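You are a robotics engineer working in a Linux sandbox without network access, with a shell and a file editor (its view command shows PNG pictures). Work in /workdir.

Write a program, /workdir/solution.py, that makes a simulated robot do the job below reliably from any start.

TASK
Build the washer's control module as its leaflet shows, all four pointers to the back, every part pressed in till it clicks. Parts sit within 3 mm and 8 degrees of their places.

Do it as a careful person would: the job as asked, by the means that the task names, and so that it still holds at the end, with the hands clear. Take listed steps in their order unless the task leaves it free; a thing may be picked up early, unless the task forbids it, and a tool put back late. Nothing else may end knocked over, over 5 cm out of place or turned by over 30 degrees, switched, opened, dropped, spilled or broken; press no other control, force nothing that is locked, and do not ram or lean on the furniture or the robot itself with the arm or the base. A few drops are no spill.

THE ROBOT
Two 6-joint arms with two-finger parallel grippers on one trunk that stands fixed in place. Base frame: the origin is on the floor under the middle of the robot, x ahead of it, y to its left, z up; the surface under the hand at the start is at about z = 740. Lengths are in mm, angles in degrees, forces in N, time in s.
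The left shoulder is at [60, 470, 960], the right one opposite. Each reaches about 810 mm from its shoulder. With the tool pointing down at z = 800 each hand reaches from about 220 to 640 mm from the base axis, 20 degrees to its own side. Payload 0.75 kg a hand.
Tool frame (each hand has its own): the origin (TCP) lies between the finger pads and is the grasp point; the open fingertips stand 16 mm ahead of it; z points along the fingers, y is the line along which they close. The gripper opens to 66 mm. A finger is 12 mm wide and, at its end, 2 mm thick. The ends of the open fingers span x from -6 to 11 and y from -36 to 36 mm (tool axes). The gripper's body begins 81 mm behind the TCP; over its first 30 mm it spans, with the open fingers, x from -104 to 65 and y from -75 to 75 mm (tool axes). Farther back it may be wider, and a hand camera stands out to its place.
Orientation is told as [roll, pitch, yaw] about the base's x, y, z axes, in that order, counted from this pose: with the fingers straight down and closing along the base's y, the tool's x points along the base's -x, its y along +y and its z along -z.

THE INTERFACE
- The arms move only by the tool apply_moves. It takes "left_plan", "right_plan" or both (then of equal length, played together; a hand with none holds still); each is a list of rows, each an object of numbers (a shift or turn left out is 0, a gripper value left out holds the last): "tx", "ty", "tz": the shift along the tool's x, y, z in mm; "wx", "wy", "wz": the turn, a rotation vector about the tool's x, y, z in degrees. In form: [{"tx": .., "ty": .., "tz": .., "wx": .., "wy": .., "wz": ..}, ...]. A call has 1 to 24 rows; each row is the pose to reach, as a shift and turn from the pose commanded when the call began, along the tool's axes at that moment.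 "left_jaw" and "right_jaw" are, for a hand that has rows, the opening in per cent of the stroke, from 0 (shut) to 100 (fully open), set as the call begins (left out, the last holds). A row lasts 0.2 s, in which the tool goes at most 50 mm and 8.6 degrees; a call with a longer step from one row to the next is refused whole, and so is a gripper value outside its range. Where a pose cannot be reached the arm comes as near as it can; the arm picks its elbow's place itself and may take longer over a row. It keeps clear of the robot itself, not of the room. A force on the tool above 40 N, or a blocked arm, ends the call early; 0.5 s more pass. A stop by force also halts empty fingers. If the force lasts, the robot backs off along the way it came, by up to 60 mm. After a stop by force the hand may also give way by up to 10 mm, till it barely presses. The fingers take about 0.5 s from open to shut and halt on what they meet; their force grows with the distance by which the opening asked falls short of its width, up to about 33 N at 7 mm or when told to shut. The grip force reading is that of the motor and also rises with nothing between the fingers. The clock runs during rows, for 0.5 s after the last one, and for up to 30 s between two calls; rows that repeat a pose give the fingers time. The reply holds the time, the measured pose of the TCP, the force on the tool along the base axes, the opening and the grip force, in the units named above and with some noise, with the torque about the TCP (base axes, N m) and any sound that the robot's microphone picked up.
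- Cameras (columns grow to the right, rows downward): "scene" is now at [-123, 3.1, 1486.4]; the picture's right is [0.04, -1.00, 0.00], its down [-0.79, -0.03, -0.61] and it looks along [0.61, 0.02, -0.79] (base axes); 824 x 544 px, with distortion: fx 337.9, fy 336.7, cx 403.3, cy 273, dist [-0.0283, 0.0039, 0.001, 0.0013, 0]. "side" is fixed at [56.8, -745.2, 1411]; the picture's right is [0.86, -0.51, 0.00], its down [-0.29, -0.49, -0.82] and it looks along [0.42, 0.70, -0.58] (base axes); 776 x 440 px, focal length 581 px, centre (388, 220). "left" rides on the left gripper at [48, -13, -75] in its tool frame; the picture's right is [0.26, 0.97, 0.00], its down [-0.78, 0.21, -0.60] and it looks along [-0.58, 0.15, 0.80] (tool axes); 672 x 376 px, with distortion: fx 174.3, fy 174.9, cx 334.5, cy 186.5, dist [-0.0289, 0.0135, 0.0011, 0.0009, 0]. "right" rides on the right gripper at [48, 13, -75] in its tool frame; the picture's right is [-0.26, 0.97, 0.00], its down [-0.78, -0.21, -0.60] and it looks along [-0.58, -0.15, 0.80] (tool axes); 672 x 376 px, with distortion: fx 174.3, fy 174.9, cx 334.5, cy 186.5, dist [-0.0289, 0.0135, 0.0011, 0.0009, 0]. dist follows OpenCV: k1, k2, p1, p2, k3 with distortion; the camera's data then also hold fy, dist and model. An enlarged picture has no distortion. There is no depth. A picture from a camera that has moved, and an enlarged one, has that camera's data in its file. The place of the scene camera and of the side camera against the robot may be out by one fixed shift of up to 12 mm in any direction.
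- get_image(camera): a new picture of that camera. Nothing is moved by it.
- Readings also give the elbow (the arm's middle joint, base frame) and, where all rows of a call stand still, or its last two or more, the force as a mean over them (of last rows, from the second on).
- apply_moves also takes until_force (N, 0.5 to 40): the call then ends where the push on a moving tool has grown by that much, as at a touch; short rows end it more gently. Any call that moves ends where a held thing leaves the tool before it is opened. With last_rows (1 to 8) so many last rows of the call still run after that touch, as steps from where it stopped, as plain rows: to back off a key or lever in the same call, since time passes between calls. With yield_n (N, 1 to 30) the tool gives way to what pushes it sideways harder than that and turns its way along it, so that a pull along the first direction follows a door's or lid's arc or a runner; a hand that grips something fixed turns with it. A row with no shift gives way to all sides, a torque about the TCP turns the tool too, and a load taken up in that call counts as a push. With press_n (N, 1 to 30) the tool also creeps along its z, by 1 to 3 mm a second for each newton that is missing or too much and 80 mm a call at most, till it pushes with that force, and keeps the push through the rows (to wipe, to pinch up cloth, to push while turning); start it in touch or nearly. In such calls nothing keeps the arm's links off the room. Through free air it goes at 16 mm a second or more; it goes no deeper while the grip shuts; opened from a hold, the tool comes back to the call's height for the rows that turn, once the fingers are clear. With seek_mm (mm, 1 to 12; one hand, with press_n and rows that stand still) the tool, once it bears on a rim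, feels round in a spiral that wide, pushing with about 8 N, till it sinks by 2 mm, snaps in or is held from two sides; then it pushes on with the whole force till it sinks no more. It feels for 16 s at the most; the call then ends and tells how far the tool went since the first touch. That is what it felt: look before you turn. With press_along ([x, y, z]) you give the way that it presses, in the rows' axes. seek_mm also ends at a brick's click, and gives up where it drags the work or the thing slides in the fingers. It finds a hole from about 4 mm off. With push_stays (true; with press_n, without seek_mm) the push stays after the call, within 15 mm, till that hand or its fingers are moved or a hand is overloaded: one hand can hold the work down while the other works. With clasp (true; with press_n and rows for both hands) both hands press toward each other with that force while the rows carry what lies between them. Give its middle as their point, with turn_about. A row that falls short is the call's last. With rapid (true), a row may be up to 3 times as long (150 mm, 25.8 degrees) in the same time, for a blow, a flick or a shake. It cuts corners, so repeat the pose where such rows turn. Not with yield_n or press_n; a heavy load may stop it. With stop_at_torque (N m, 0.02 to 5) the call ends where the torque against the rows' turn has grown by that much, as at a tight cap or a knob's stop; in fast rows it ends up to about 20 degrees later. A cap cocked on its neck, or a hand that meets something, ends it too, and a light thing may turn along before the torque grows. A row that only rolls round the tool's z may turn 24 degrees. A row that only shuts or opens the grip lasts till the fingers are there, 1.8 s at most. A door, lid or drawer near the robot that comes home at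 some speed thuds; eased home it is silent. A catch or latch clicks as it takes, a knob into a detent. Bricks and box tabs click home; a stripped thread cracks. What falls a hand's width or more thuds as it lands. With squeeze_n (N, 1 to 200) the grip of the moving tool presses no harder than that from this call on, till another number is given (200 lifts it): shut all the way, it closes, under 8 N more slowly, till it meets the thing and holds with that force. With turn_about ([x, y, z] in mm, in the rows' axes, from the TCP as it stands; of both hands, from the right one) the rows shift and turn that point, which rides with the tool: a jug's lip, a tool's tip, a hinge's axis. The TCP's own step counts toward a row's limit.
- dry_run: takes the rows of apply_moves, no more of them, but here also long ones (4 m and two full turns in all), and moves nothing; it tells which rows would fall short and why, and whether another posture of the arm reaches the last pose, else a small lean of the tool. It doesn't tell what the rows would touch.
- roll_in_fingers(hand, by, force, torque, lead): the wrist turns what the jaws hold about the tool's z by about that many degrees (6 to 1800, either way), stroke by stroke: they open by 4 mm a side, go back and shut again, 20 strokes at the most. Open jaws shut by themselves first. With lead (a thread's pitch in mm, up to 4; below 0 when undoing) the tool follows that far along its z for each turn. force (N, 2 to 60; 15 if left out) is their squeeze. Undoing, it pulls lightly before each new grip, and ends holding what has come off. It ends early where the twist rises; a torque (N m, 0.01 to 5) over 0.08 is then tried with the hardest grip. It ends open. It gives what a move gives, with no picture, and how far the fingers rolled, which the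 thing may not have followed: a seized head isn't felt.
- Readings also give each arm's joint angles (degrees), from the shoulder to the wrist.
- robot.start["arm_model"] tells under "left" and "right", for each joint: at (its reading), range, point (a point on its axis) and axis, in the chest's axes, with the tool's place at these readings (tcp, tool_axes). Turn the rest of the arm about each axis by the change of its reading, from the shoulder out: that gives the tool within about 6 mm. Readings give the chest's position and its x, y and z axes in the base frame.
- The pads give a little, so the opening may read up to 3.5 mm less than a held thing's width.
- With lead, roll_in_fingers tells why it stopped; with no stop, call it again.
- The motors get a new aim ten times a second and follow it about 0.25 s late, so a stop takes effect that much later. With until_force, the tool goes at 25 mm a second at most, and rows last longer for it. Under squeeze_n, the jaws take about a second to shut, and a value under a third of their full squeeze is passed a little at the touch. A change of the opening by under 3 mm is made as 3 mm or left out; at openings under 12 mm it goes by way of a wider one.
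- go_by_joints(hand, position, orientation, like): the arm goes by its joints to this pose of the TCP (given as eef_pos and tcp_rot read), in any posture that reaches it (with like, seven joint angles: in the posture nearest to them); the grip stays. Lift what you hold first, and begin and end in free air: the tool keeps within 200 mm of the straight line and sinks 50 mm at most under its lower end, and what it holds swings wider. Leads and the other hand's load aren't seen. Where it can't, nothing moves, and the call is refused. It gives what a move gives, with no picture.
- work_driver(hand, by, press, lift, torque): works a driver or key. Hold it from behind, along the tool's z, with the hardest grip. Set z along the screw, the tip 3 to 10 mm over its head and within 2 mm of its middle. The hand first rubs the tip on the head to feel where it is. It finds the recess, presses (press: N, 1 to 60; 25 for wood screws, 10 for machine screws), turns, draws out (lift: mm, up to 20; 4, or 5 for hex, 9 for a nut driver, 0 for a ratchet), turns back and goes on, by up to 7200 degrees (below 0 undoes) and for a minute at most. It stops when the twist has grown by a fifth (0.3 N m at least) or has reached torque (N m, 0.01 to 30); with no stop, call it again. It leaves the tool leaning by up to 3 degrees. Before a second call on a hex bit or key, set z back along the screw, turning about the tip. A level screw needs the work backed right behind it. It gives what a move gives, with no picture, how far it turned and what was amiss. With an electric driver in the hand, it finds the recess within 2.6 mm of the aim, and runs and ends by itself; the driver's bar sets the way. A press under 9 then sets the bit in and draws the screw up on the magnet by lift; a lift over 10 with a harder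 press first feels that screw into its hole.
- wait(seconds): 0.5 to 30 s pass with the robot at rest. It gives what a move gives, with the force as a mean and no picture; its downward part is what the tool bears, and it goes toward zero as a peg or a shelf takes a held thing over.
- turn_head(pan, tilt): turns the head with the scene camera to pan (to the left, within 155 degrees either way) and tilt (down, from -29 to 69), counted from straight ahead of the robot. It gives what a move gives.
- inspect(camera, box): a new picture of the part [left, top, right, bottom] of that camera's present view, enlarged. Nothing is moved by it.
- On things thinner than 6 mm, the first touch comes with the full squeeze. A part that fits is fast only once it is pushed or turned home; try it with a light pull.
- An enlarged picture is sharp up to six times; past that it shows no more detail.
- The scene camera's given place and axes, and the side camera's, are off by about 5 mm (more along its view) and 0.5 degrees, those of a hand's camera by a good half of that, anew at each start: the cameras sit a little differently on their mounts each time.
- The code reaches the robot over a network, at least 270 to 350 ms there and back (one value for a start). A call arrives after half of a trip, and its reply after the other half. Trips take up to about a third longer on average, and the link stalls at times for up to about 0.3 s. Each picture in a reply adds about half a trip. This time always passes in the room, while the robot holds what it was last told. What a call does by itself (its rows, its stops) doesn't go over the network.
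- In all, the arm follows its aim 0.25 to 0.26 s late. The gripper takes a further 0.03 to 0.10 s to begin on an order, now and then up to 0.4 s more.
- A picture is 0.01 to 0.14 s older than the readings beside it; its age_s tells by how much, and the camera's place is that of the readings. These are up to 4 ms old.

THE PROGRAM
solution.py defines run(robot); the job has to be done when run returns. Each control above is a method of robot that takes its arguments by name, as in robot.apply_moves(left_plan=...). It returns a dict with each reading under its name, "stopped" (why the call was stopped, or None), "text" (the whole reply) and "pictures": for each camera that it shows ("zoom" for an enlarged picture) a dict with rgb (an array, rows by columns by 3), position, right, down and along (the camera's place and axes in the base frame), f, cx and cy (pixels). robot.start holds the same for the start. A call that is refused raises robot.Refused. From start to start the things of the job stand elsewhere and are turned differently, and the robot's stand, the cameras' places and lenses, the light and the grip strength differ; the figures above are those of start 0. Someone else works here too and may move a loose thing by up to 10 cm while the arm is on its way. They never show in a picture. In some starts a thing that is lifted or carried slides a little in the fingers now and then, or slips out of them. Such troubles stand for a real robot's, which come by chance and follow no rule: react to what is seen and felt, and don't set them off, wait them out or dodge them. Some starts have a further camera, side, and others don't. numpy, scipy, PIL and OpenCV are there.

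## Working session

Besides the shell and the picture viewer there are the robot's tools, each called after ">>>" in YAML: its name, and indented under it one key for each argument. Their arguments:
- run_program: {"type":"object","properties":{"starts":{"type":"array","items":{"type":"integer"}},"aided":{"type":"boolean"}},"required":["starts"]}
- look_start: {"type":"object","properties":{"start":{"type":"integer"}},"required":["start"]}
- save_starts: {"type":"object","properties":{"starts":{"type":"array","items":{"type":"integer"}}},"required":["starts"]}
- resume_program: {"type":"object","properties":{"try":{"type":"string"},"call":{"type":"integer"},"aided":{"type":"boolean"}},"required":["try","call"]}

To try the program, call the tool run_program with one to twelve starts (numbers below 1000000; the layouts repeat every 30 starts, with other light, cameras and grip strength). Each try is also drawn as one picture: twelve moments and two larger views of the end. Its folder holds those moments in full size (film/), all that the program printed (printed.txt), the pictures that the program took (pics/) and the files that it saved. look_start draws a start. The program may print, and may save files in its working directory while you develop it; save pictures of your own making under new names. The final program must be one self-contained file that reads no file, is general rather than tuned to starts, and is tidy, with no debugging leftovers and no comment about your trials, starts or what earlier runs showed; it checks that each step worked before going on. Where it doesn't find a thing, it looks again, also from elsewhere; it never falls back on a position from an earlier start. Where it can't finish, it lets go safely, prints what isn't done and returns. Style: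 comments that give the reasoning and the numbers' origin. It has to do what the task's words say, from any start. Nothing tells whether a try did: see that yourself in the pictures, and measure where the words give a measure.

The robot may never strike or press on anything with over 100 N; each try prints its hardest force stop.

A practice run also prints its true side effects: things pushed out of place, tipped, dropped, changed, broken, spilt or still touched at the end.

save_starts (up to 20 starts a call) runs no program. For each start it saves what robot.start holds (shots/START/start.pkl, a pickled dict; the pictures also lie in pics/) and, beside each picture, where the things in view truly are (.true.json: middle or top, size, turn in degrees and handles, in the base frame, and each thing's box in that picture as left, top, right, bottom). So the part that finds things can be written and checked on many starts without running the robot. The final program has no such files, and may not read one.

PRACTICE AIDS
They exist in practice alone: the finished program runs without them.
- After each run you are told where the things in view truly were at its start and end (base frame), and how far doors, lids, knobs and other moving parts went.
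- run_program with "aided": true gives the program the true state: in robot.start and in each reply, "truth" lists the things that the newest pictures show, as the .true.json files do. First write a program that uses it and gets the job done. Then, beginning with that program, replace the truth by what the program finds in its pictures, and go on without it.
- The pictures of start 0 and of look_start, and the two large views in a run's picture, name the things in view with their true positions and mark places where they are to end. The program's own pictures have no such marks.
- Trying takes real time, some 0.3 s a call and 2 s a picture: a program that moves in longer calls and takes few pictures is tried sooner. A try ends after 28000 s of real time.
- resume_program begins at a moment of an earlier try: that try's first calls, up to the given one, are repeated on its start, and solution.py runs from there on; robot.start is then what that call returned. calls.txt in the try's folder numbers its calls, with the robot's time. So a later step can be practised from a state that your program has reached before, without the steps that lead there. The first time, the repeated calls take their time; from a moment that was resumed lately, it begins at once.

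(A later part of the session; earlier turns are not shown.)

```bash
cd /workdir && cat src/e_arm.py src/h_plan.py
```

```text
# ---------------------------------------------------------------------------------------------
# The arms: kinematics, what their readings are out by, and moves that allow for their friction.
# ---------------------------------------------------------------------------------------------

class Trouble(Exception):
    """A step did not go as planned; the job looks again and goes on from what it sees."""


# Link lengths and joint ranges as robot.start["arm_model"] gives them, less a margin of 6 degrees.
UPPER_ARM, ELBOW_OFFSET, FOREARM, HAND = 300.0, 59.55, 300.0, 200.0
JOINT_LOW = np.array([-169, -98, 8, -169, -99, -169.0])
JOINT_HIGH = np.array([169, 64, 172, 169, 120, 169.0])
LINK_TO_TOOL = np.array([[0, 0, 1.0], [0, 1, 0], [-1, 0, 0]])
HAND_BULK = np.array([corner for box in HAND_BOXES + (((-25, -25, -230), (25, 25, -170)),)
                      for corner in itertools.product(*zip(*box))], float)
JOINT_GIVE = np.array([0.3, 0.2, 0.2, 0.5, 0.25, 0.5])  # degrees per N m, measured by pressing
ROW_STEP, ROW_TURN = 46.0, 8.0  # a little under what one row may do


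def about(axis, angles):
    """Rotation matrices about the x, y or z axis, for an array of angles."""
    c, s = np.cos(np.radians(angles)), np.sin(np.radians(angles))
    R = np.zeros(np.shape(angles) + (3, 3))
    i, j = (axis + 1) % 3, (axis + 2) % 3
    R[..., axis, axis], R[..., i, i], R[..., j, j], R[..., j, i], R[..., i, j] = 1, c, c, s, -s
    return R


def between(A, B, count):
    """Poses on the straight way from A to B, B included."""
    way = turn_of(inverse(A) @ B)
    return [pose(A[:3, :3] @ rot(way * k / count), A[:3, 3] + (B[:3, 3] - A[:3, 3]) * k / count)
            for k in range(1, count + 1)]


def rows_needed(A, B, step=ROW_STEP, turn=ROW_TURN):
    length, angle = distance(A, B)
    return int(max(length / step, angle / turn)) + 1


class Arm:
    """One arm. Joint angles and poses are the true ones unless they are called read or aimed."""

    def __init__(self, robot, name):
        self.robot, self.name, self.side = robot, name, (1 if name == "right" else -1)
        model = robot.start["arm_model"][name]
        self.shoulder = np.array(robot.start["chest position"]).round() + model["point"][1]
        self.offsets = np.zeros(6)  # true less read joint angles
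        self.base = np.eye(4)       # the arm's true stand against its given one
        self.mount = np.eye(4)      # the camera's true place against its given one, in tool axes
        self.picture = robot.start["pictures"][name]
        self.take(robot.start)
        self.camera = inverse(self.given_pose(self.read)) @ View(self.picture).T
        self.aim = self.given_pose(self.read)
        self.white = np.full(3, 200.0)  # how white looks to its camera
        # Aim less reading of each joint after it has turned backward and forward: its friction,
        # and for the shoulder and the elbow the arm's weight. Learnt further on the way.
        self.lag = np.array([[-0.15, -2.45, -0.7, -0.15, -0.2, -0.2],
                             [0.15, -0.3, 0.15, 0.15, 0.2, 0.2]])

    # Kinematics

    def forward(self, q):
        return self.base @ self.given_pose(q)

    def joints(self, T):
        return self.given_joints(inverse(self.base) @ T)

    def given_pose(self, q):
        """The tool's pose as the robot reckons it."""
        q, s = np.asarray(q, float), self.side
        R = about(2, s * q[0]) @ about(1, q[1])
        place = self.shoulder + R @ (ELBOW_OFFSET, 0, UPPER_ARM)
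        R = R @ about(1, q[2] - 90)
        place = place + R[:, 0] * FOREARM
        R = R @ about(0, s * q[3]) @ about(1, q[4]) @ about(0, s * q[5])
        return pose(R @ LINK_TO_TOOL, place + R[:, 0] * HAND)

    def given_joints(self, T):
        """The joint angles of one pose or many, elbow up and wrist bent down; NaN out of reach."""
        wrist = T[..., :3, 3] - HAND * T[..., :3, 2] - self.shoulder
        waist = np.degrees(np.arctan2(wrist[..., 1], wrist[..., 0]))
        upper, skew = np.hypot(UPPER_ARM, ELBOW_OFFSET), np.degrees(np.arctan2(ELBOW_OFFSET,
                                                                              UPPER_ARM))
        cosine = ((wrist ** 2).sum(-1) - upper ** 2 - FOREARM ** 2) / (2 * upper * FOREARM)
        bend = np.arccos(np.where(np.abs(cosine) < 1, cosine, np.nan))
        lean = np.degrees(np.arctan2(np.hypot(wrist[..., 0], wrist[..., 1]), wrist[..., 2])
                          - np.arctan2(FOREARM * np.sin(bend), upper + FOREARM * np.cos(bend)))
        forearm = about(2, waist) @ about(1, lean + np.degrees(bend) - 90)
        M = np.swapaxes(forearm, -1, -2) @ T[..., :3, :3] @ LINK_TO_TOOL.T
        return np.stack([self.side * waist, lean - skew, np.degrees(bend) + skew,
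                         self.side * np.degrees(np.arctan2(M[..., 1, 0], -M[..., 2, 0])),
                         np.degrees(np.arccos(M[..., 0, 0].clip(-1, 1))),
                         self.side * np.degrees(np.arctan2(M[..., 0, 1], M[..., 0, 2]))], -1)

    def strain(self, T):
        """0 for an easy pose, more toward a straight elbow or wrist, infinite out of reach."""
        q = self.joints(T)
        read = q - self.offsets
        with np.errstate(invalid="ignore"):
            fits = ((read > JOINT_LOW) & (read < JOINT_HIGH)).all(-1)
            fits &= (q[..., 2] > 29) & (q[..., 4] > 12) & (np.abs(q[..., 3]) < 115)
        # The robot keeps its hands off its own stand, which dry runs show to reach to about
        # x = 180 and z = 830, and off the arm's foot.
        bulk = np.einsum("...ij,kj->...ki", T[..., :3, :3], HAND_BULK) + T[..., None, :3, 3]
        fits &= ~(((bulk[..., 0] < 200) & (bulk[..., 2] < 855))
                  | (np.linalg.norm((bulk - self.shoulder)[..., :2], axis=-1) < 130)).any(-1)
        cost = ((48 - q[..., 2]).clip(0) / 14) ** 2 + ((30 - q[..., 4]).clip(0) / 14) ** 2 \
            + ((np.abs(q[..., 3]) - 70).clip(0) / 35) ** 2
        return np.where(fits, cost, np.inf)

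    def jacobian(self, q):
        """The TCP's shift (mm) and turn (degrees) in base axes for a degree of each joint."""
        T = self.forward(q)
        moved = [self.forward(q + 0.01 * step) for step in np.eye(6)]
        return 100 * np.array([np.r_[M[:3, 3] - T[:3, 3], turn_of(M @ inverse(T))]
                               for M in moved]).T

    # Readings

    def take(self, reply):
        self.reply = reply
        turn = Rotation.from_euler("xyz", reply[self.name + "_tcp_rot"], degrees=True).as_matrix()
        self.read = self.given_joints(pose(turn @ TOOL_DOWN, reply[self.name + "_eef_pos"]))
        if np.isnan(self.read).any():
            self.read = np.delete(reply[self.name + "_joint angles"], 2)
        self.opening = reply[self.name + "_opening"]
        self.force = np.array(reply[self.name + "_contact_force"], float)

    @property
    def q(self):
        return self.read + self.offsets

    @property
    def T(self):
        return self.forward(self.q)

    def look(self, point, size):
        """An enlarged picture that spans size mm, top to bottom, around a point."""
        eye = self.eye(self.read)
        view = View(self.robot.inspect(camera=self.name, box=zoom_box(
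            self.picture, apply(inverse(eye), point), size))["pictures"]["zoom"])
        # The picture's own pose is a millimetre off the readings, so these alone are used.
        view.read, view.opening, view.white = self.read, self.opening, self.white
        self.locate(view)
        return view

    def eye(self, read):
        return self.forward(read + self.offsets) @ self.mount @ self.camera

    def locate(self, view):
        """Gives a picture of this hand's camera its true pose, and the fingers that stand in it."""
        view.tool, view.T = self.forward(view.read + self.offsets), self.eye(view.read)
        view.covers = [(fingers_shape(view.opening), view.tool, 1.5)]

    # Moves

    def play(self, aims, jaw=None, **options):
        """Sends aimed poses as rows, in as few calls as may be. Returns what was heard."""
        rows, last = [], self.aim
        for aim in aims:
            rows += between(last, aim, rows_needed(last, aim))
            last = aim
        heard = ""
        while rows:
            back = inverse(self.aim)
            count = next((k for k, row in enumerate(rows[:24]) if
                          k and np.linalg.norm(turn_of(back @ row)) > 160), min(len(rows), 24))
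            plan = {self.name + "_plan": [
                dict(zip(("tx", "ty", "tz", "wx", "wy", "wz"), motion_of(back @ row).tolist()))
                for row in rows[:count]]}
            if jaw is not None:
                plan[self.name + "_jaw"] = float(np.clip(jaw, 0, 100))
            self.take(self.robot.apply_moves(**plan, **options))
            heard += self.reply["text"]
            self.aim, rows = rows[count - 1], rows[count:]
            if self.reply["stopped"]:
                self.aim = self.given_pose(self.read + self.lag.mean(0))
                raise Trouble(f"the {self.name} arm was stopped: {self.reply['stopped']}")
        return heard

    def aims_for(self, path):
        """Aims that make the joints pass through a list of angles in spite of their lag."""
        aims, last = [], self.q
        middle, play = self.lag.mean(0), (self.lag[1] - self.lag[0]) / 2
        for q in path:
            lag = middle + play * np.clip((q - last) / 0.06, -1, 1)
            if not aims:  # take up the slack first, so that all joints start together
                aims.append(self.given_pose(last - self.offsets + lag))
            aims.append(self.given_pose(q - self.offsets + lag))
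            last = q
        if np.isnan(aims).any():
            raise Trouble(f"the {self.name} arm's way leads out of its reach")
        return aims

    def follow(self, path, jaw=None, **options):
        """Goes through a list of joint angles, and learns from where the arm comes to rest."""
        last_step = path[-1] - (path[-2] if len(path) > 1 else self.q)
        aims = self.aims_for(path)
        heard = self.play(aims + aims[-1:], jaw, **options)
        if distance(self.forward(path[-1]), self.T)[0] > 20:
            raise Trouble(f"the {self.name} arm fell short")
        miss = (path[-1] - self.q).clip(-0.5, 0.5)
        for way, turned in enumerate((last_step < -0.4, last_step > 0.4)):
            self.lag[way] += 0.12 * miss * turned
        return heard

    def line(self, T, step=40.0):
        """The joint angles along the straight way to a pose."""
        here = self.T
        return list(self.joints(np.array(between(here, T, rows_needed(here, T, step, 7.0)))))

    def glide(self, T, step=40.0, jaw=None):
        return self.follow(self.line(T, step), jaw)

    def settle(self, T, point=TIP, tolerance=(0.7, 0.7, 0.9), tries=6):
        """Corrects until a point that rides with the tool is where the pose T has it.

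        Each move errs by some tenths of a millimetre, so this may take a few."""
        extra = np.zeros(6)
        for attempt in range(tries + 1):
            miss = apply(T, point) - apply(self.T, point)
            print("   settle", miss)  # DEV
            close = np.linalg.norm(miss / tolerance) < 1 and distance(T, self.T)[1] < 1.0
            if close or attempt == tries:
                return close
            # Keep the small turn that the tool has: then fewer joints have to reverse.
            turned = self.T if distance(T, self.T)[1] < 0.6 else T
            goal = self.joints(shift(apply(T, point) - apply(turned, point)) @ turned)
            self.play(self.aims_for([goal + extra])[1:] * 2)
            extra = 0.5 * extra + 0.5 * (goal - self.q).clip(-0.4, 0.4)

    def travel(self, T, height, jaw=None, step=40.0):
        """Goes up until the fingertips are at a height, over to a pose, and down to it."""
        def lifted(P):
            return shift(0, 0, max(height - apply(P, TIP)[2], 0)) @ P
        here, start, end = self.T, lifted(self.T), lifted(T)
        path = self.line(start) if distance(here, start)[0] > 1 else []
        first, last = self.joints(start), self.joints(end)
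        if np.isnan(first + last).any():
            raise Trouble(f"the {self.name} arm cannot rise far enough")
        # Between the two, the joints turn evenly and the hand is raised where that makes it dip.
        count = max(rows_needed(start, end, 38.0, 7.0), int(np.abs(last - first).max() / 9) + 1)
        for k in range(1, count + 1):
            q = first + (last - first) * k / count
            raised = self.joints(lifted(self.forward(q)))
            path.append(raised if np.abs(raised - q).max() < 30 else q)
        if distance(end, T)[0] > 1:
            path += list(self.joints(np.array(between(end, T, rows_needed(end, T, step)))))
        return self.follow(path, jaw)

    def jump(self, T):
        """Goes to a pose in free air by the robot's own means, which makes the aim known again."""
        angles = Rotation.from_matrix(T[:3, :3] @ TOOL_DOWN).as_euler("xyz", degrees=True)
        self.take(self.robot.go_by_joints(hand=self.name, position=T[:3, 3].tolist(),
                                          orientation=angles.tolist(),
                                          like=np.insert(self.given_joints(T), 2, 0).tolist()))
        self.aim = T

    def press(self, forces, way=-EZ):
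        """Pushes along a way with one force after the other, for a row each, from where it rests.

        The joints give like springs, so each is aimed ahead by what its share of the force needs.
        Aiming the tool straight down instead would push sideways nearly as hard."""
        torque = self.jacobian(self.q)[:3].T @ way * 180 / np.pi / 1000
        lag = self.lag.mean(0) + (self.lag[1] - self.lag[0]) / 2 * np.clip(torque / 0.02, -1, 1)
        return self.play([self.given_pose(self.read + lag + JOINT_GIVE * torque * force)
                          for force in forces])

    def grip(self, opening, rows=3, **options):
        """Sets the opening in mm. The joints rest in the middle of their play meanwhile."""
        rest = self.given_pose(self.read + self.lag.mean(0))
        return self.play([rest] * rows, opening / 0.66, **options)


def zoom_box(picture, point, size):
    """The box in a camera's plain picture that spans size mm around a point in its axes."""
    height, width = picture["rgb"].shape[:2]
    flat = point[:2] / max(point[2], 1.0)
    k1, k2 = picture["dist"][:2] if picture.get("dist") is not None else (0, 0)
    square = min(flat @ flat, 4.0)
    centre = flat * (1 + k1 * square + k2 * square ** 2) * picture["f"] \
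        + (picture["cx"], picture["cy"])
    span = size * picture["f"] * np.linalg.norm(point) / max(point[2], 1.0) ** 2
    half = np.array([width, height]) / 2 * np.clip(span / height, 1 / 6, 0.9)
    centre = np.clip(centre, half, np.array([width, height]) - half)
    return np.r_[centre - half, centre + half].round().astype(int).tolist()




# ---------------------------------------------------------------------------------------------
# Planning: which arm takes a part how, and where it is set down on the way if one grasp won't do.
# Costs are in one unit throughout; a whole extra move costs MOVE_COST.
# ---------------------------------------------------------------------------------------------

MOVE_COST = 7.0
NARROW, WIDE = 1.6, 4.0  # the air beside each finger in a tight place, and where there is room
KEY_POINTS = np.r_[np.flatnonzero(HAND_POINTS[:, 2] == TIP[2])[::3],
                   np.flatnonzero(HAND_SIDES == 0)[::7]]


class Room:
    """A relief with safety margins: small for the fingers, larger for the hand's body."""

    def __init__(self, relief):
        self.relief = relief
        self.tight, self.easy, self.body = (relief.grown(margin) for margin in (1, 2, 7))


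class Grasps:
    """Ways to hold a thing: the tool's poses in its axes, the widths, and how poor each hold is."""

    def __init__(self, poses, widths, costs):
        self.poses, self.widths, self.costs = (np.array(a, float) for a in (poses, widths, costs))

    def points(self, tools, index, air, which=np.s_[:]):
        """The hand's points at some of the grasps, with air beside each finger."""
        spread = (self.widths[index, None] / 2 + air) * HAND_SIDES[which]
        return HAND_POINTS[which] @ np.swapaxes(tools[index, :3, :3], 1, 2) \
            + tools[index, None, :3, 3] + spread[..., None] * tools[index, None, :3, 1]

    def prices(self, arms, T, room):
        """What it costs each arm to use each grasp on the thing at pose T; infinite if it can't."""
        tools = T @ self.poses
        prices = np.full((len(arms), len(tools)), np.inf)
        live = np.flatnonzero((tools[:, 2, 2] < -0.55) & (np.abs(tools[:, 2, 1]) < 0.6))
        live = live[room.relief.gap(self.points(tools, live, NARROW, KEY_POINTS)) > 0]
        strain = np.array([arm.strain(tools[live]) for arm in arms])
        reached = np.isfinite(strain).any(0)
        live, strain = live[reached], strain[:, reached]
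        if not len(live):
            return prices
        strain = (strain + [arm.strain(shift(0, 0, 70) @ tools[live]) for arm in arms]) / 2
        fingers = HAND_SIDES != 0
        tight = room.tight.gap(self.points(tools, live, NARROW, fingers))
        easy = room.easy.gap(self.points(tools, live, WIDE, fingers))
        body = room.body.gap(self.points(tools, live, 0, ~fingers))
        cost = 0.5 * (3 - easy).clip(0, 4) + 1.0 * (2 - tight).clip(0, 2) \
            + 0.25 * (12 - body).clip(0) + 3 * (1 + tools[live, 2, 2])
        prices[:, live] = np.where((tight > 0.6) & (body > 3), strain + cost, np.inf)
        return prices


def grasps_of(kind):
    """The fingers touch with their last few millimetres, so these must lie well on the faces."""
    poses, widths, costs = [], [], []
    edge = np.linspace(-0.5, 0.5, 9) * TIP_WIDTH
    leans = range(-175, 181, 5) if kind.name in KINDS else range(-50, 51, 5)
    for middle, size in kind.handles:
        for azimuth in range(0, 180, 15 if kind.round else 90):
            length, width = size[:2] if azimuth < 90 else size[1::-1]
            us, zs = (np.linspace(-1, 1, int(side / 5) * 2 - 1) * (side / 2 - 3.5).clip(0)
                      for side in (length, size[2]))
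            for lean, u, z in itertools.product(leans, [0] if kind.round else us, zs):
                c, s = np.cos(np.radians(lean)), np.sin(np.radians(lean))
                inset = np.minimum(length / 2 - np.abs(u + edge * c),
                                   size[2] / 2 - np.abs(z + edge * s))
                held = np.mean((inset / 3.5).clip(0, 1))
                # The deeper the fingers go, the more of their pads bears on the faces.
                deep = np.mean((np.abs(u - np.arange(12) * s) < length / 2)
                               & (np.abs(z + np.arange(12) * c) < size[2] / 2))
                for roll in (0, 180) if held > 0.6 and deep > 0.3 else ():
                    tip = middle + about(2, azimuth) @ (u, 0, z)
                    poses.append(tool_pose(tip, azimuth, lean, roll))
                    widths.append(width)
                    costs.append(5 * (1 - held) + 1.5 * (1 - deep))
    every = Grasps(poses, widths, costs)
    near = (HAND_SIDES != 0) & (HAND_POINTS[:, 2] > -10)
    index = np.arange(len(poses))
    for air in (1.0, WIDE):  # the fingers must miss the rest of the thing
        index = index[~np.concatenate(
            [kind.shape.holds(every.points(every.poses, chunk, air, near), 0.8).any(1)
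             for chunk in np.array_split(index, len(index) // 200 + 1)])]
    return Grasps(every.poses[index], every.widths[index], every.costs[index])
```

```bash
cd /workdir && cat src/f_bench.py
```

```text
# ---------------------------------------------------------------------------------------------
# Finding the tray, and calibrating the arms on it.
# ---------------------------------------------------------------------------------------------

TABLE_HEIGHT = 740.0  # roughly, as the task gives it; the calibration measures the tray's own


def tool_pose(tip, azimuth=0.0, lean=0.0, roll=0.0):
    """The tool with its fingertips at a point, leaning from straight down toward an azimuth.

    At roll 0 the hand camera is on the low side of a leaning tool."""
    R = about(2, azimuth) @ about(1, -lean) @ TOOL_DOWN @ about(2, roll)
    return pose(R, np.asarray(tip, float) - R @ TIP)


def park_pose(arm):
    """Beside the tray, out of the scene camera's sight of it and out of the other arm's way."""
    return tool_pose(arm.shoulder + (270, -70 * arm.side, 30), -15 * arm.side)


def plain_pixels(picture, points):
    """Where points lie in a camera's plain picture, with its distortion."""
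    axes = np.array([picture["right"], picture["down"], picture["along"]])
    seen = (np.asarray(points, float) - picture["position"]) @ axes.T
    flat = seen[..., :2] / np.maximum(seen[..., 2:], 1.0)
    k1, k2 = picture["dist"][:2] if picture.get("dist") is not None else (0, 0)
    square = (flat ** 2).sum(-1, keepdims=True).clip(0, 4)
    return flat * (1 + k1 * square + k2 * square ** 2) * picture["f"] \
        + (picture["cx"], picture["cy"])


def mosaic(robot, picture, points):
    """One sharp view of the scene camera around some points, joined from enlarged pictures."""
    size = np.array(picture["rgb"].shape[1::-1])
    zoom = min(6.0, 2100 / picture["f"])  # about 0.45 mm to a pixel
    uv = plain_pixels(picture, points)
    low, high = uv.min(0).clip(0, size), uv.max(0).clip(0, size)
    tile = np.ceil(size / zoom)
    counts = np.ceil((high - low - 5) / (tile - 5)).clip(1).astype(int)
    starts = [np.linspace(low[k], high[k] - tile[k], counts[k]) if counts[k] > 1
              else np.array([(low[k] + high[k] - tile[k]) / 2]) for k in (0, 1)]
    tiles = []
    for corner in itertools.product(*starts):
        corner = np.clip(np.round(corner), 0, size - tile)
        box = np.r_[corner, corner + tile].astype(int).tolist()
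        tiles.append(robot.inspect(camera="scene", box=box)["pictures"]["zoom"])
    f = tiles[0]["f"]
    origins = np.array([-np.array([t["cx"], t["cy"]]) * f / t["f"] for t in tiles])
    centre = -origins.min(0).round()
    whole = tuple((origins.max(0) + centre + size).astype(int).tolist())
    rgb = np.zeros(whole[::-1] + (3,), np.uint8)
    for t, origin in zip(tiles, origins):
        M = np.c_[np.eye(2) * f / t["f"], origin + centre]
        cv2.warpAffine(np.ascontiguousarray(t["rgb"]), M, whole, rgb, cv2.INTER_LINEAR,
                       cv2.BORDER_TRANSPARENT)
    return View(dict(tiles[0], rgb=rgb, cx=centre[0], cy=centre[1]))


def find_mat(view):
    """The tray's rough pose: the large blue rectangle at the table's height, or None."""
    scale, origin = 4.0, np.array([100.0, -900.0])
    grid = np.stack(np.meshgrid(np.arange(250), np.arange(450), indexing="ij"), -1)
    level = TABLE_HEIGHT + MAT_HEIGHT
    uv = view.project(np.dstack([grid * scale + origin, np.full(grid.shape[:2], level)]))
    red, green, blue = np.moveaxis(view.colours(uv), -1, 0)
    for blueness in (1.25, 1.15, 1.35, 1.05):  # the light's colour varies; the wood is under 0.8
        mask = (blue > blueness * red) & (green > red) & view.inside(uv)
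        mask = cv2.morphologyEx(mask.astype(np.uint8), cv2.MORPH_OPEN, np.ones((3, 3), np.uint8))
        count, labels, stats, _ = cv2.connectedComponentsWithStats(mask)
        for label in 1 + np.flatnonzero(stats[1:, cv2.CC_STAT_AREA] > 3000):
            cells = np.argwhere(labels == label) * scale + origin
            middle, sides, angle = cv2.minAreaRect(cells.astype(np.float32))
            if np.abs(np.sort(sides) - (MAT_BACK - MAT_FRONT, 2 * MAT_SIDE)).max() < 50:
                yaw = (angle + (90 if sides[0] > sides[1] else 0) + 90) % 180 - 90
                return shift(*middle, level) @ spin(yaw) @ shift(-(MAT_BACK + MAT_FRONT) / 2)
    return None


def refit(views, shape, T, spread, covers=(), enough=0.88, hop=3.5):
    """Fits a shape, then hops aside: a fit may have settled on the next edge of several alike."""
    best = fit(views, shape, T, spread, covers, (10, 8, 6, 4, 3, 2, 1.5))
    for _ in range(3):
        if best[1] > enough:
            break
        hops = [fit(views, shape, best[0] @ shift(way * hop), spread, covers, (6, 4, 3, 2, 1.5), T)
                for way in (EX, -EX, EY, -EY, EZ, -EZ)]
        better = max(hops, key=lambda result: result[1])
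        if better[1] < best[1] + 0.01:
            break
        best = better
    return best


def search(view, shape, T, reach, spread, covers=(), turns=(-4, -2, 0, 2, 4), depths=(0,)):
    """Fits a shape whose pose may be out by reach pixels, and by some turns and depths."""
    sight = unit(T[:3, 3] - view.T[:3, 3])
    guesses = [shift(sight * depth) @ T @ spin(turn) for turn in turns for depth in depths]
    fits = [fit([view], shape, guess, spread, covers, (10, 8, 6, 4, 3, 2))
            for guess in [T] + [found for _, found in slide(view, shape, guesses, reach, covers, 4)[:3]]]
    return refit([view], shape, max(fits, key=lambda result: result[1])[0], spread, covers)


# Views for the calibration: a point of the tray (its y counts toward the arm's own side), and the
# tool's azimuth (counted inward), lean and roll. They span the postures that the job uses.
CALIBRATION_VIEWS = (((-20, 170), 20, 20, 0), ((-40, 170), 30, 0, 90), ((-70, 230), -60, 35, 0),
                     ((-70, 240), 110, 40, 0), ((-50, 90), 45, 40, 0), ((-10, 100), 0, 42, 180),
                     ((-30, 50), 80, 30, 180), ((-50, 220), 40, 5, -90))


def calibration_pose(arm, tray, height, target, azimuth, lean, roll):
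    """A reachable pose whose camera looks past the fingers at the target, or as near as may be."""
    point = apply(tray, (target[0], -arm.side * target[1], 0))
    R = tool_pose((0, 0, 0), arm.side * azimuth, lean, arm.side * roll)[:3, :3]
    for pull in np.arange(0, 300, 15.0):
        aim = point + pull * unit((arm.shoulder + (330, 150 * arm.side, 0) - point) * (1, 1, 0))
        for gap in np.arange(150, 400, 10.0):
            T = pose(R, aim - R @ (arm.camera[:3, 3] + gap * unit((-0.2, 0, 1))))
            if apply(T, hand_points(66))[:, 2].min() > height:
                break
        if arm.strain(T) < 3:
            return T, aim
    return None


def sighting(view, tray, found, doubt):
    """What a fit of the tray tells: the read joint angles, the camera's pose, and its weights."""
    seen = inverse(view.T) @ found
    carry = np.kron(np.eye(2), seen[:3, :3])  # from the tray's axes to the camera's
    carry[:3, 3:] = np.cross(seen[:3, 3], seen[:3, :3].T).T * np.pi / 180
    doubt = 4 * carry @ doubt @ carry.T + np.diag([0.3, 0.3, 0.3, 0.08, 0.08, 0.08]) ** 2
    return view.read, tray @ inverse(seen), np.linalg.inv(np.linalg.cholesky(doubt))


def solve_calibration(arm, sightings):
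    """Finds the joints' offsets, the camera's mount and the stand that explain the sightings.

    Returns by how much each is missed, in mm and degrees."""
    # The task tells of 2 to 6 degrees at the hand, of some 3 mm and 0.3 degrees at its camera, and
    # of up to 12 mm for the scene camera, by which the tray was placed.
    doubt = np.array([3, 3, 3, 3, 3, 3, 3, 3, 3, 0.4, 0.4, 0.4, 12, 12, 12, 0.3, 0.3])

    def misses(x):
        arm.offsets, arm.mount = x[:6], nudge(x[6:12])
        arm.base = shift(arm.shoulder) @ nudge(np.r_[x[12:], 0]) @ shift(-arm.shoulder)
        return np.array([motion_of(inverse(arm.eye(read)) @ eye) for read, eye, _ in sightings])

    def weighed(x):
        return np.r_[np.concatenate([s[2] @ miss for s, miss in zip(sightings, misses(x))]),
                     x / doubt]

    x = least_squares(weighed, np.zeros(17), x_scale=doubt, loss="soft_l1").x
    return misses(least_squares(weighed, x, x_scale=doubt, loss="cauchy", f_scale=2.0).x)


def calibrate(arm, tray, stage):
    """Shows the tray to the hand's camera from several sides, and fits the arm's errors to that."""
    views, sightings = [], []
    for target in CALIBRATION_VIEWS:
        rough = len(sightings) < 3  # until then the hand may be 30 mm from where it is read
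        height = tray[2, 3] + (90 if rough else 60)
        found = calibration_pose(arm, tray, height, *target)
        if found is None:
            continue
        arm.travel(found[0], height + 10)
        view = arm.look(found[1], 200)
        views.append(view)
        T, share, doubt = search(view, stage, tray, 120 if rough else 40, (10, 10, 10, 3, 3, 3),
                                 (), (-3, 0, 3), (-12, 0, 12) if rough else (0,))
        if share > 0.6:
            sightings.append(sighting(view, tray, T, doubt))
            solve_calibration(arm, sightings)
    # A fit may have gone astray while little was known; now each starts from what all agree on.
    for _ in range(2):
        sightings = []
        for view in views:
            arm.locate(view)
            T, share, doubt = fit([view], stage, tray, (4, 4, 4, 1, 1, 1))
            if share > 0.7:
                sightings.append(sighting(view, tray, T, doubt))
        if len(sightings) < 5:
            return False
        misses = solve_calibration(arm, sightings)
    arm.white = white_of(views, tray)
    print(arm.name, len(sightings), np.linalg.norm(misses[:, :3], axis=1).round(1))  # DEV
    return np.median(np.linalg.norm(misses[:, :3], axis=1)) < 1.5
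```

```bash
cd /workdir && cat src/g_parts.py
```

```text
# ---------------------------------------------------------------------------------------------
# The relief of all that stands on the table.
# ---------------------------------------------------------------------------------------------

class Relief:
    """Heights in cells of 1 mm. The hand comes down from above, so they tell all it can meet."""

    ORIGIN, SIZE = np.array([200, -640]), (720, 1280)

    def __init__(self, z):
        self.z = np.full(self.SIZE, z, np.float32)  # a level, or another relief's heights

    def add(self, shape, T):
        for corners, planes, _ in shape.solids:
            corners, normals = apply(T, corners), planes[:, :3] @ T[:3, :3].T
            low = np.floor(corners[:, :2].min(0) - self.ORIGIN).astype(int).clip(0, self.SIZE)
            high = np.ceil(corners[:, :2].max(0) - self.ORIGIN + 1).astype(int).clip(0, self.SIZE)
            x = np.arange(low[0], high[0])[:, None] + self.ORIGIN[0] - T[0, 3]
            y = np.arange(low[1], high[1])[None, :] + self.ORIGIN[1] - T[1, 3]
            top, bottom = corners[:, 2].max(), corners[:, 2].min()
            for (nx, ny, nz), offset in zip(normals, planes[:, 3]):
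                # Upright faces count as very steep; 0.3 mm more keeps thin pins from dropping out.
                z = T[2, 3] - (nx * x + ny * y + offset - 0.3 * (1 - abs(nz))) \
                    / (nz if abs(nz) > 1e-3 else 1e-3)
                top, bottom = (top, np.maximum(bottom, z)) if nz < -1e-3 \
                    else (np.minimum(top, z), bottom)
            window = self.z[low[0]:high[0], low[1]:high[1]]
            np.maximum(window, np.where(top >= bottom, top, 0), out=window, casting="unsafe")
        return self

    def grown(self, margin):
        disc = cv2.getStructuringElement(cv2.MORPH_ELLIPSE, (2 * margin + 1,) * 2)
        return Relief(cv2.dilate(self.z, disc))

    def under(self, points):
        i = np.rint(points[..., 0] - self.ORIGIN[0]).astype(int).clip(0, self.SIZE[0] - 1)
        j = np.rint(points[..., 1] - self.ORIGIN[1]).astype(int).clip(0, self.SIZE[1] - 1)
        return self.z[i, j]

    def gap(self, points):
        """How far a set of points, or each of several sets, could sink."""
        return (points[..., 2] - self.under(points)).min(-1)


# ---------------------------------------------------------------------------------------------
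# Finding loose parts: by colour, then by silhouette, then by edges.
# ---------------------------------------------------------------------------------------------

# Colours against white, measured in pictures: the mean and the spread of log(red / green),
# log(blue / green) and log(brightness).
COLOURS = {"mat": ((-0.22, 0.12, -0.4), (0.05, 0.04, 0.4)),
           "wood": ((0.16, -0.26, -0.25), (0.05, 0.06, 0.35)),
           "black": ((-0.03, 0.05, -1.6), (0.13, 0.12, 0.33)),
           "blue": ((-0.56, 0.57, -0.5), (0.15, 0.10, 0.45)),
           "red": ((0.85, -0.06, -0.55), (0.22, 0.08, 0.55)),
           "orange": ((0.46, -0.68, -0.3), (0.08, 0.16, 0.5)),
           "yellow": ((0.11, -0.77, -0.25), (0.06, 0.18, 0.4)),
           "green": ((-0.66, -0.45, -0.6), (0.16, 0.14, 0.45)),
           "cream": ((0.015, -0.12, -0.25), (0.03, 0.04, 0.45)),
           "white": ((-0.015, 0.015, -0.15), (0.035, 0.03, 0.35)),
           "brass": ((0.02, -0.33, -1.1), (0.12, 0.16, 0.4))}
MAT_COLOUR = np.array([0.505, 0.635, 0.725])  # the steadiest measure of a camera's white
NAMES = list(COLOURS) + ["grey"]
FLOOR, HIDDEN = 100, 101  # more values of a backdrop than the colours' numbers
GRAIN = 0.6               # mm to a pixel while silhouettes are compared


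def colour_shares(rgb, white):
    """For each colour, how likely each pixel has it."""
    level = np.log(rgb.astype(np.float32) / np.float32(white) + 0.04)
    features = (level[..., 0] - level[..., 1], level[..., 2] - level[..., 1], level.max(-1))
    odds = {}
    for name, (means, spreads) in COLOURS.items():
        square = sum(((f - m) / s) ** 2 for f, m, s in zip(features, means, spreads))
        odds[name] = (1 + square / 8) ** -5.5 / float(np.prod(spreads))  # a bell with wide skirts
    total = sum(odds.values()) + 0.3
    return {name: odd / total for name, odd in odds.items()}


def white_of(views, tray):
    """How white looks to a camera, from the mat in its pictures."""
    grid = apply(tray, [(x, y, 0) for x in range(-200, 90, 8) for y in range(-340, 340, 8)])
    seen = []
    for view in views:
        uv = view.project(grid)
        seen.append(view.colours(uv[view.inside(uv) & (apply(inverse(view.T), grid)[:, 2] > 0)]))
    rgb = np.vstack(seen)[:, 0]
    return np.median(rgb[(rgb[:, 2] > 1.15 * rgb[:, 0]) & (rgb[:, 1] > 60)], 0) / MAT_COLOUR


def backdrop(view, things):
    """The depths and the colours' numbers that the known things, as (shape, pose), would show."""
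    depth = np.full((view.height, view.width), 1e5, np.float32)
    labels = np.full(depth.shape, FLOOR, np.uint8)
    for shape, T in things:
        view.cast(shape, T, depth, labels, lambda c: FLOOR if c == "mat" else NAMES.index(c))
    for shape, T, _ in view.covers:
        view.cast(shape, T, depth, labels, lambda c: HIDDEN)
    labels[view.rgb.max(2) == 0] = HIDDEN  # outside the picture
    return depth, labels


def near_mask(mask, reach):
    return cv2.dilate(mask.astype(np.uint8), np.ones((2 * reach + 1,) * 2, np.uint8)) > 0


class Spot:
    """The surroundings of a point in one view, ready to be compared with poses of a part."""

    def __init__(self, view, point, things, size=76.0):
        self.view = view.facing(point, size, GRAIN)
        coarse = np.linalg.norm(point - view.T[:3, 3]) / view.f > 0.3
        self.sharp = view.facing(point, size, 0.3 if coarse else 0.2)
        self.shares = colour_shares(self.view.rgb, view.white)
        self.depth, self.behind = backdrop(self.view, things)
        self.maps = {}

    def evidence(self, kind):
        """One layer for each of the kind's colours: from 1 where it shows to -1 where it does not.

        It is near 0 where something else may stand before the part, or would look the same."""
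        if kind.name not in self.maps:
            shares, layers = self.shares, []
            hidden = near_mask(self.behind == HIDDEN, 2)
            floor = shares["mat"] + shares["wood"]
            against = np.where(near_mask(self.behind != FLOOR, 1), 0.3, 0.4 + 0.6 * floor)
            for colour in kind.colours:
                p = shares[colour]
                if colour == "brass":  # pins are thin and take on their surroundings' colour
                    p = np.maximum(p, 0.6 * (1 - floor - shares[kind.colour]).clip(0))
                elif colour == kind.colour:  # across print and highlights
                    p = cv2.morphologyEx(p, cv2.MORPH_CLOSE, np.ones((5, 5), np.uint8))
                same = near_mask(self.behind == NAMES.index(colour), 2)
                layer = np.where(hidden, 0, np.where(same, 0.5 * (p - 0.5).clip(None, 0),
                                                     p - (1 - p) * against))
                # Pins and marks are small but tell which way the part lies: they count more. What
                # the body earns where they are is theirs too, so that they are not a loss.
                layers.append(1.5 * layer + layers[0].clip(0) if layers else layer)
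            self.maps[kind.name] = np.dstack(layers).astype(np.float32)
        return self.maps[kind.name]

    def gain(self, kind, T):
        """The area, in square mm, that a pose explains less that which speaks against it."""
        image = np.zeros(self.behind.shape, np.uint8)
        self.view.cast(kind.shape, T, self.depth + 0.5, image, lambda c: 1 + kind.colours.index(c))
        evidence = self.evidence(kind)
        around = near_mask(image, 5) & ~near_mask(image, 2)  # the colour should end with the part
        return GRAIN ** 2 * (sum(evidence[image == k + 1, k].sum() for k in range(len(kind.colours)))
                             - 0.6 * evidence[around, 0].clip(0).sum())

    def slide(self, kind, T, reach):
        """Slides a rough drawing of a pose across the picture: the best gain, its middle's ray."""
        image = np.zeros(self.behind.shape, np.uint8)
        height = apply(inverse(T), self.view.T[:3, 3])[2]
        for corners, _, colour in sorted(kind.shape.solids,  # they are stacked along Z
                                         key=lambda solid: -abs(height - solid[0][:, 2].mean())):
            self.view.paint(image, apply(T, corners), 1 + kind.colours.index(colour))
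        u, v, width, height = cv2.boundingRect(image)
        if not width:
            return -np.inf, None
        left, top = max(u - reach, 0), max(v - reach, 0)
        drawing = image[v:v + height, u:u + width, None] == 1 + np.arange(len(kind.colours))
        gains = cv2.matchTemplate(
            self.evidence(kind)[top:v + height + reach, left:u + width + reach],
            drawing.astype(np.float32), cv2.TM_CCORR)
        _, gain, _, (du, dv) = cv2.minMaxLoc(gains)
        middle = self.view.project(apply(T, kind.middle)) + (left + du - u, top + dv - v)
        return gain * GRAIN ** 2, self.view.rays(middle)


def any_turns(count):
    """Evenly spread orientations, by the super-Fibonacci spiral."""
    s = np.arange(count) + 0.5
    r, a, b = np.sqrt(s / count), 2 * np.pi * s / np.sqrt(2), 2 * np.pi * s / 1.533751168755
    rest = np.sqrt(1 - r ** 2)
    turns = Rotation.from_quat(np.c_[r * np.sin(a), r * np.cos(a), rest * np.sin(b),
                                     rest * np.cos(b)]).as_matrix()
    return turns


def landings(kind, R, eye, ray, relief):
    """The poses, with the part's middle on a ray, in which it just touches what is below."""
    turned = pose(R) @ shift(-kind.middle)
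    heights = np.arange(TABLE_HEIGHT + 75, TABLE_HEIGHT, -0.5)
    middles = eye + ray * ((heights - eye[2]) / min(ray[2], -0.1))[:, None]
    gaps = relief.gap(apply(turned, kind.probes) + middles[:, None])
    touching = np.flatnonzero((gaps[:-1] > 0) & (gaps[1:] <= 0))
    return [shift(middles[k] - EZ * max(gaps[k + 1], -0.5) * (gaps[k] < 1) + ray * 0.3) @ turned
            for k in touching]


def judge(kind, T, spots, spread, covers):
    """Fits a pose by its edges. Returns its worth (square mm explained, on average) and the pose."""
    T, share, _ = fit([spot.sharp for spot in spots], kind.shape, T, spread, covers, (5, 3, 2))
    gain = np.mean([spot.gain(kind, T) for spot in spots])
    return gain + 0.7 * kind.area * (share - 0.7), T


def spread_for(T, across, up, tilt, yaw):
    """A covariance that is given in the base's axes, in those of a pose."""
    carry = np.kron(np.eye(2), T[:3, :3].T)
    return carry @ np.diag(np.array([across, across, up, tilt, tilt, yaw]) ** 2) @ carry.T


def best_pose(kind, spots, point, relief, covers, anyhow=False, reach=16):
    """Looks for a part near a point: resting on a face or, with anyhow, leaning in any way."""
    spot, eye = spots[0], spots[0].view.T[:3, 3]
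    if anyhow:
        turns = [R for R in any_turns(500 if kind.round else 1400) if kind.round or R[2, 0] > 0]
    else:
        turns = [about(2, yaw) @ rest[:3, :3] for k, rest in enumerate(kind.rests)
                 for yaw in np.arange(0, 180 if abs(rest[2, 2]) > 0.99 and not kind.round else 360,
                                      12.0 if k == 0 or not kind.round else 45.0)]
    slid = [(*spot.slide(kind, pose(R, point) @ shift(-kind.middle), int(reach / GRAIN)), R)
            for R in turns]
    slid.sort(key=lambda item: -item[0])
    found, tried = [], []
    for gain, ray, R in slid[:60]:
        if len(tried) == (10 if anyhow else 5) or gain < max(0.7 * slid[0][0], 0.1 * kind.area):
            break
        if any(np.trace(R.T @ other) > 2.87 for other in tried):  # within 20 degrees
            continue
        tried.append(R)
        for T in landings(kind, R, eye, ray, relief):
            if anyhow:
                found.append(judge(kind, T, spots, spread_for(T, 3, 1.5, 12, 12), covers))
            elif relief.under(apply(T, kind.middle)) > apply(T, kind.probes)[:, 2].min() - 1.5:
                found.append(judge(kind, T, spots, spread_for(T, 2.5, 0.3, 0.7, 8), covers))
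    return max(found, key=lambda item: item[0], default=(-np.inf, None))


# ---------------------------------------------------------------------------------------------
# The bench: where everything is believed to be.
# ---------------------------------------------------------------------------------------------

NEEDED = collections.Counter(name for name, _, _ in itertools.chain(*STEPS))


class Part:
    def __init__(self, kind, T, worth=1.0):
        self.kind, self.T, self.worth = kind, T, worth  # worth: about 1 for a part in plain sight
        self.seat = None  # (carrier, pose on it), once it has been put in

    @property
    def middle(self):
        return apply(self.T, self.kind.middle)


class Bench:
    def __init__(self, tray):
        self.tray, self.level = tray, tray[2, 3]
        self.carriers = {name: Part(kind, tray @ STAND_PLACES[name])
                         for name, kind in CARRIERS.items()}
        self.parts = []
        self.ground = Relief(self.level - MAT_HEIGHT).add(TRAY, tray)
        self.scene = None

    def things(self, *without):
        """All that is known, as (shape, pose), but for some parts or carriers."""
        return [(TRAY, self.tray)] + [(part.kind.shape, part.T) for part in
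                                      [*self.carriers.values(), *self.parts] if part not in without]

    def relief(self, *without):
        relief = Relief(self.ground.z)
        for shape, T in self.things(*without)[1:]:
            relief.add(shape, T)
        return relief

    def covers(self, view, point, *without, reach=45.0):
        """The solids that may stand between a camera and what is near a point."""
        sight, shape = unit(view.T[:3, 3] - point), Shape()
        for thing, T in self.things(*without):
            for solid in thing.solids:
                corners = apply(T, solid[0]) - point
                radius = np.linalg.norm(np.ptp(corners, axis=0)) / 2
                middle = corners.mean(0)
                if np.linalg.norm(middle - sight * max(middle @ sight, 0)) < radius + reach:
                    single = Shape()
                    single.solids = [solid]
                    shape.add(single, T)
        return [(shape, np.eye(4), 0.0)]

    def identify(self, kinds, views, point, *without, guess=None, relief=None):
        """The part, of one of some kinds, that best explains what views show near a point."""
        things, relief = self.things(*without), relief or self.relief(*without)
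        spots = [Spot(view, point, things) for view in views]
        covers = self.covers(views[0], point, *without)
        found = []
        for kind in kinds:
            found.append((*best_pose(kind, spots, point, relief, covers), kind))
            for x, y in NESTS if kind.pins else ():
                T = self.tray @ shift(x, y, NEST_TOP - 0.4)
                if np.linalg.norm(T[:2, 3] - point[:2]) < 25:
                    found.append((*judge(kind, T, spots, (1.5, 2, 0.5, 2, 2, 8), covers), kind))
        if guess is not None:
            kind, T = guess.kind, guess.T
            worth, T = judge(kind, T, spots, spread_for(T, 1.5, 0.5, 2, 4), covers)
            found.append((worth + 0.02 * kind.area, T, kind))
        worth, T, kind = max(found, key=lambda item: item[0])
        if 0.05 * kind.area < worth < 0.85 * kind.area:
            for kind in kinds:  # leaning on something is rare: it has to explain clearly more
                worth, T = best_pose(kind, spots, point, relief, covers, anyhow=True)
                found.append((worth - 0.08 * kind.area, T, kind))
        worth, T, kind = max(found, key=lambda item: item[0])
        return Part(kind, T, worth / kind.area)

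    def missing(self):
        return NEEDED - collections.Counter(part.kind.name for part in self.parts)

    def patches(self, view, colours):
        """Patches of some colours that nothing known explains, largest first: (colour, point)."""
        gap = np.linalg.norm(view.T[:3, 3] - view.on_level(
            np.array([view.width, view.height]) / 2, self.level))
        small = view.scaled(min(gap / view.f / 0.9, 1))  # about 0.9 mm to a pixel
        shares, behind = colour_shares(small.rgb, view.white), backdrop(small, self.things())[1]
        found = []
        for colour in colours:
            mask = (shares[colour] > 0.5) & ~near_mask(behind == NAMES.index(colour), 3) \
                & ~near_mask(behind == HIDDEN, 4)
            if colour == "black":  # shadows lie along and under things
                mask &= (shares[colour] > 0.9) & ~near_mask(behind != FLOOR, 4)
            mask = cv2.morphologyEx(mask.astype(np.uint8), cv2.MORPH_OPEN, np.ones((4, 4), np.uint8))
            count, _, stats, middles = cv2.connectedComponentsWithStats(mask)
            for area, uv in zip(stats[1:, cv2.CC_STAT_AREA], middles[1:]):
                point = small.on_level(uv, self.level + 8)
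                x, y, _ = apply(inverse(self.tray), point)
                if 25 < area < 6000 and -262 < x < 230 and abs(y) < 480 \
                        and self.ground.under(point) < self.level + 25:
                    found.append((area, colour, point))
        return [item[1:] for item in sorted(found, key=lambda item: -item[0])]

    def discover(self, view, least=0.4):
        """Adds the missing parts that a view shows."""
        for _ in range(3):  # parts that touch make one patch: each round takes one of them
            missing, relief = self.missing(), self.relief()
            kinds = [KINDS[name] for name in missing]
            found = [self.identify([kind for kind in kinds if kind.colour == colour], [view], point,
                                   relief=relief)
                     for colour, point in self.patches(view, {kind.colour for kind in kinds})]
            count = len(self.parts)
            for part in sorted(found, key=lambda part: -part.worth * part.kind.area ** 0.3):
                if part.worth > least and self.missing()[part.kind.name] and all(
                        np.linalg.norm(np.cross(other.middle - part.middle,
                                                unit(part.middle - view.T[:3, 3]))) > 10
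                        for other in self.parts):
                    self.parts.append(part)
            if count == len(self.parts) or not self.missing():
                return
```

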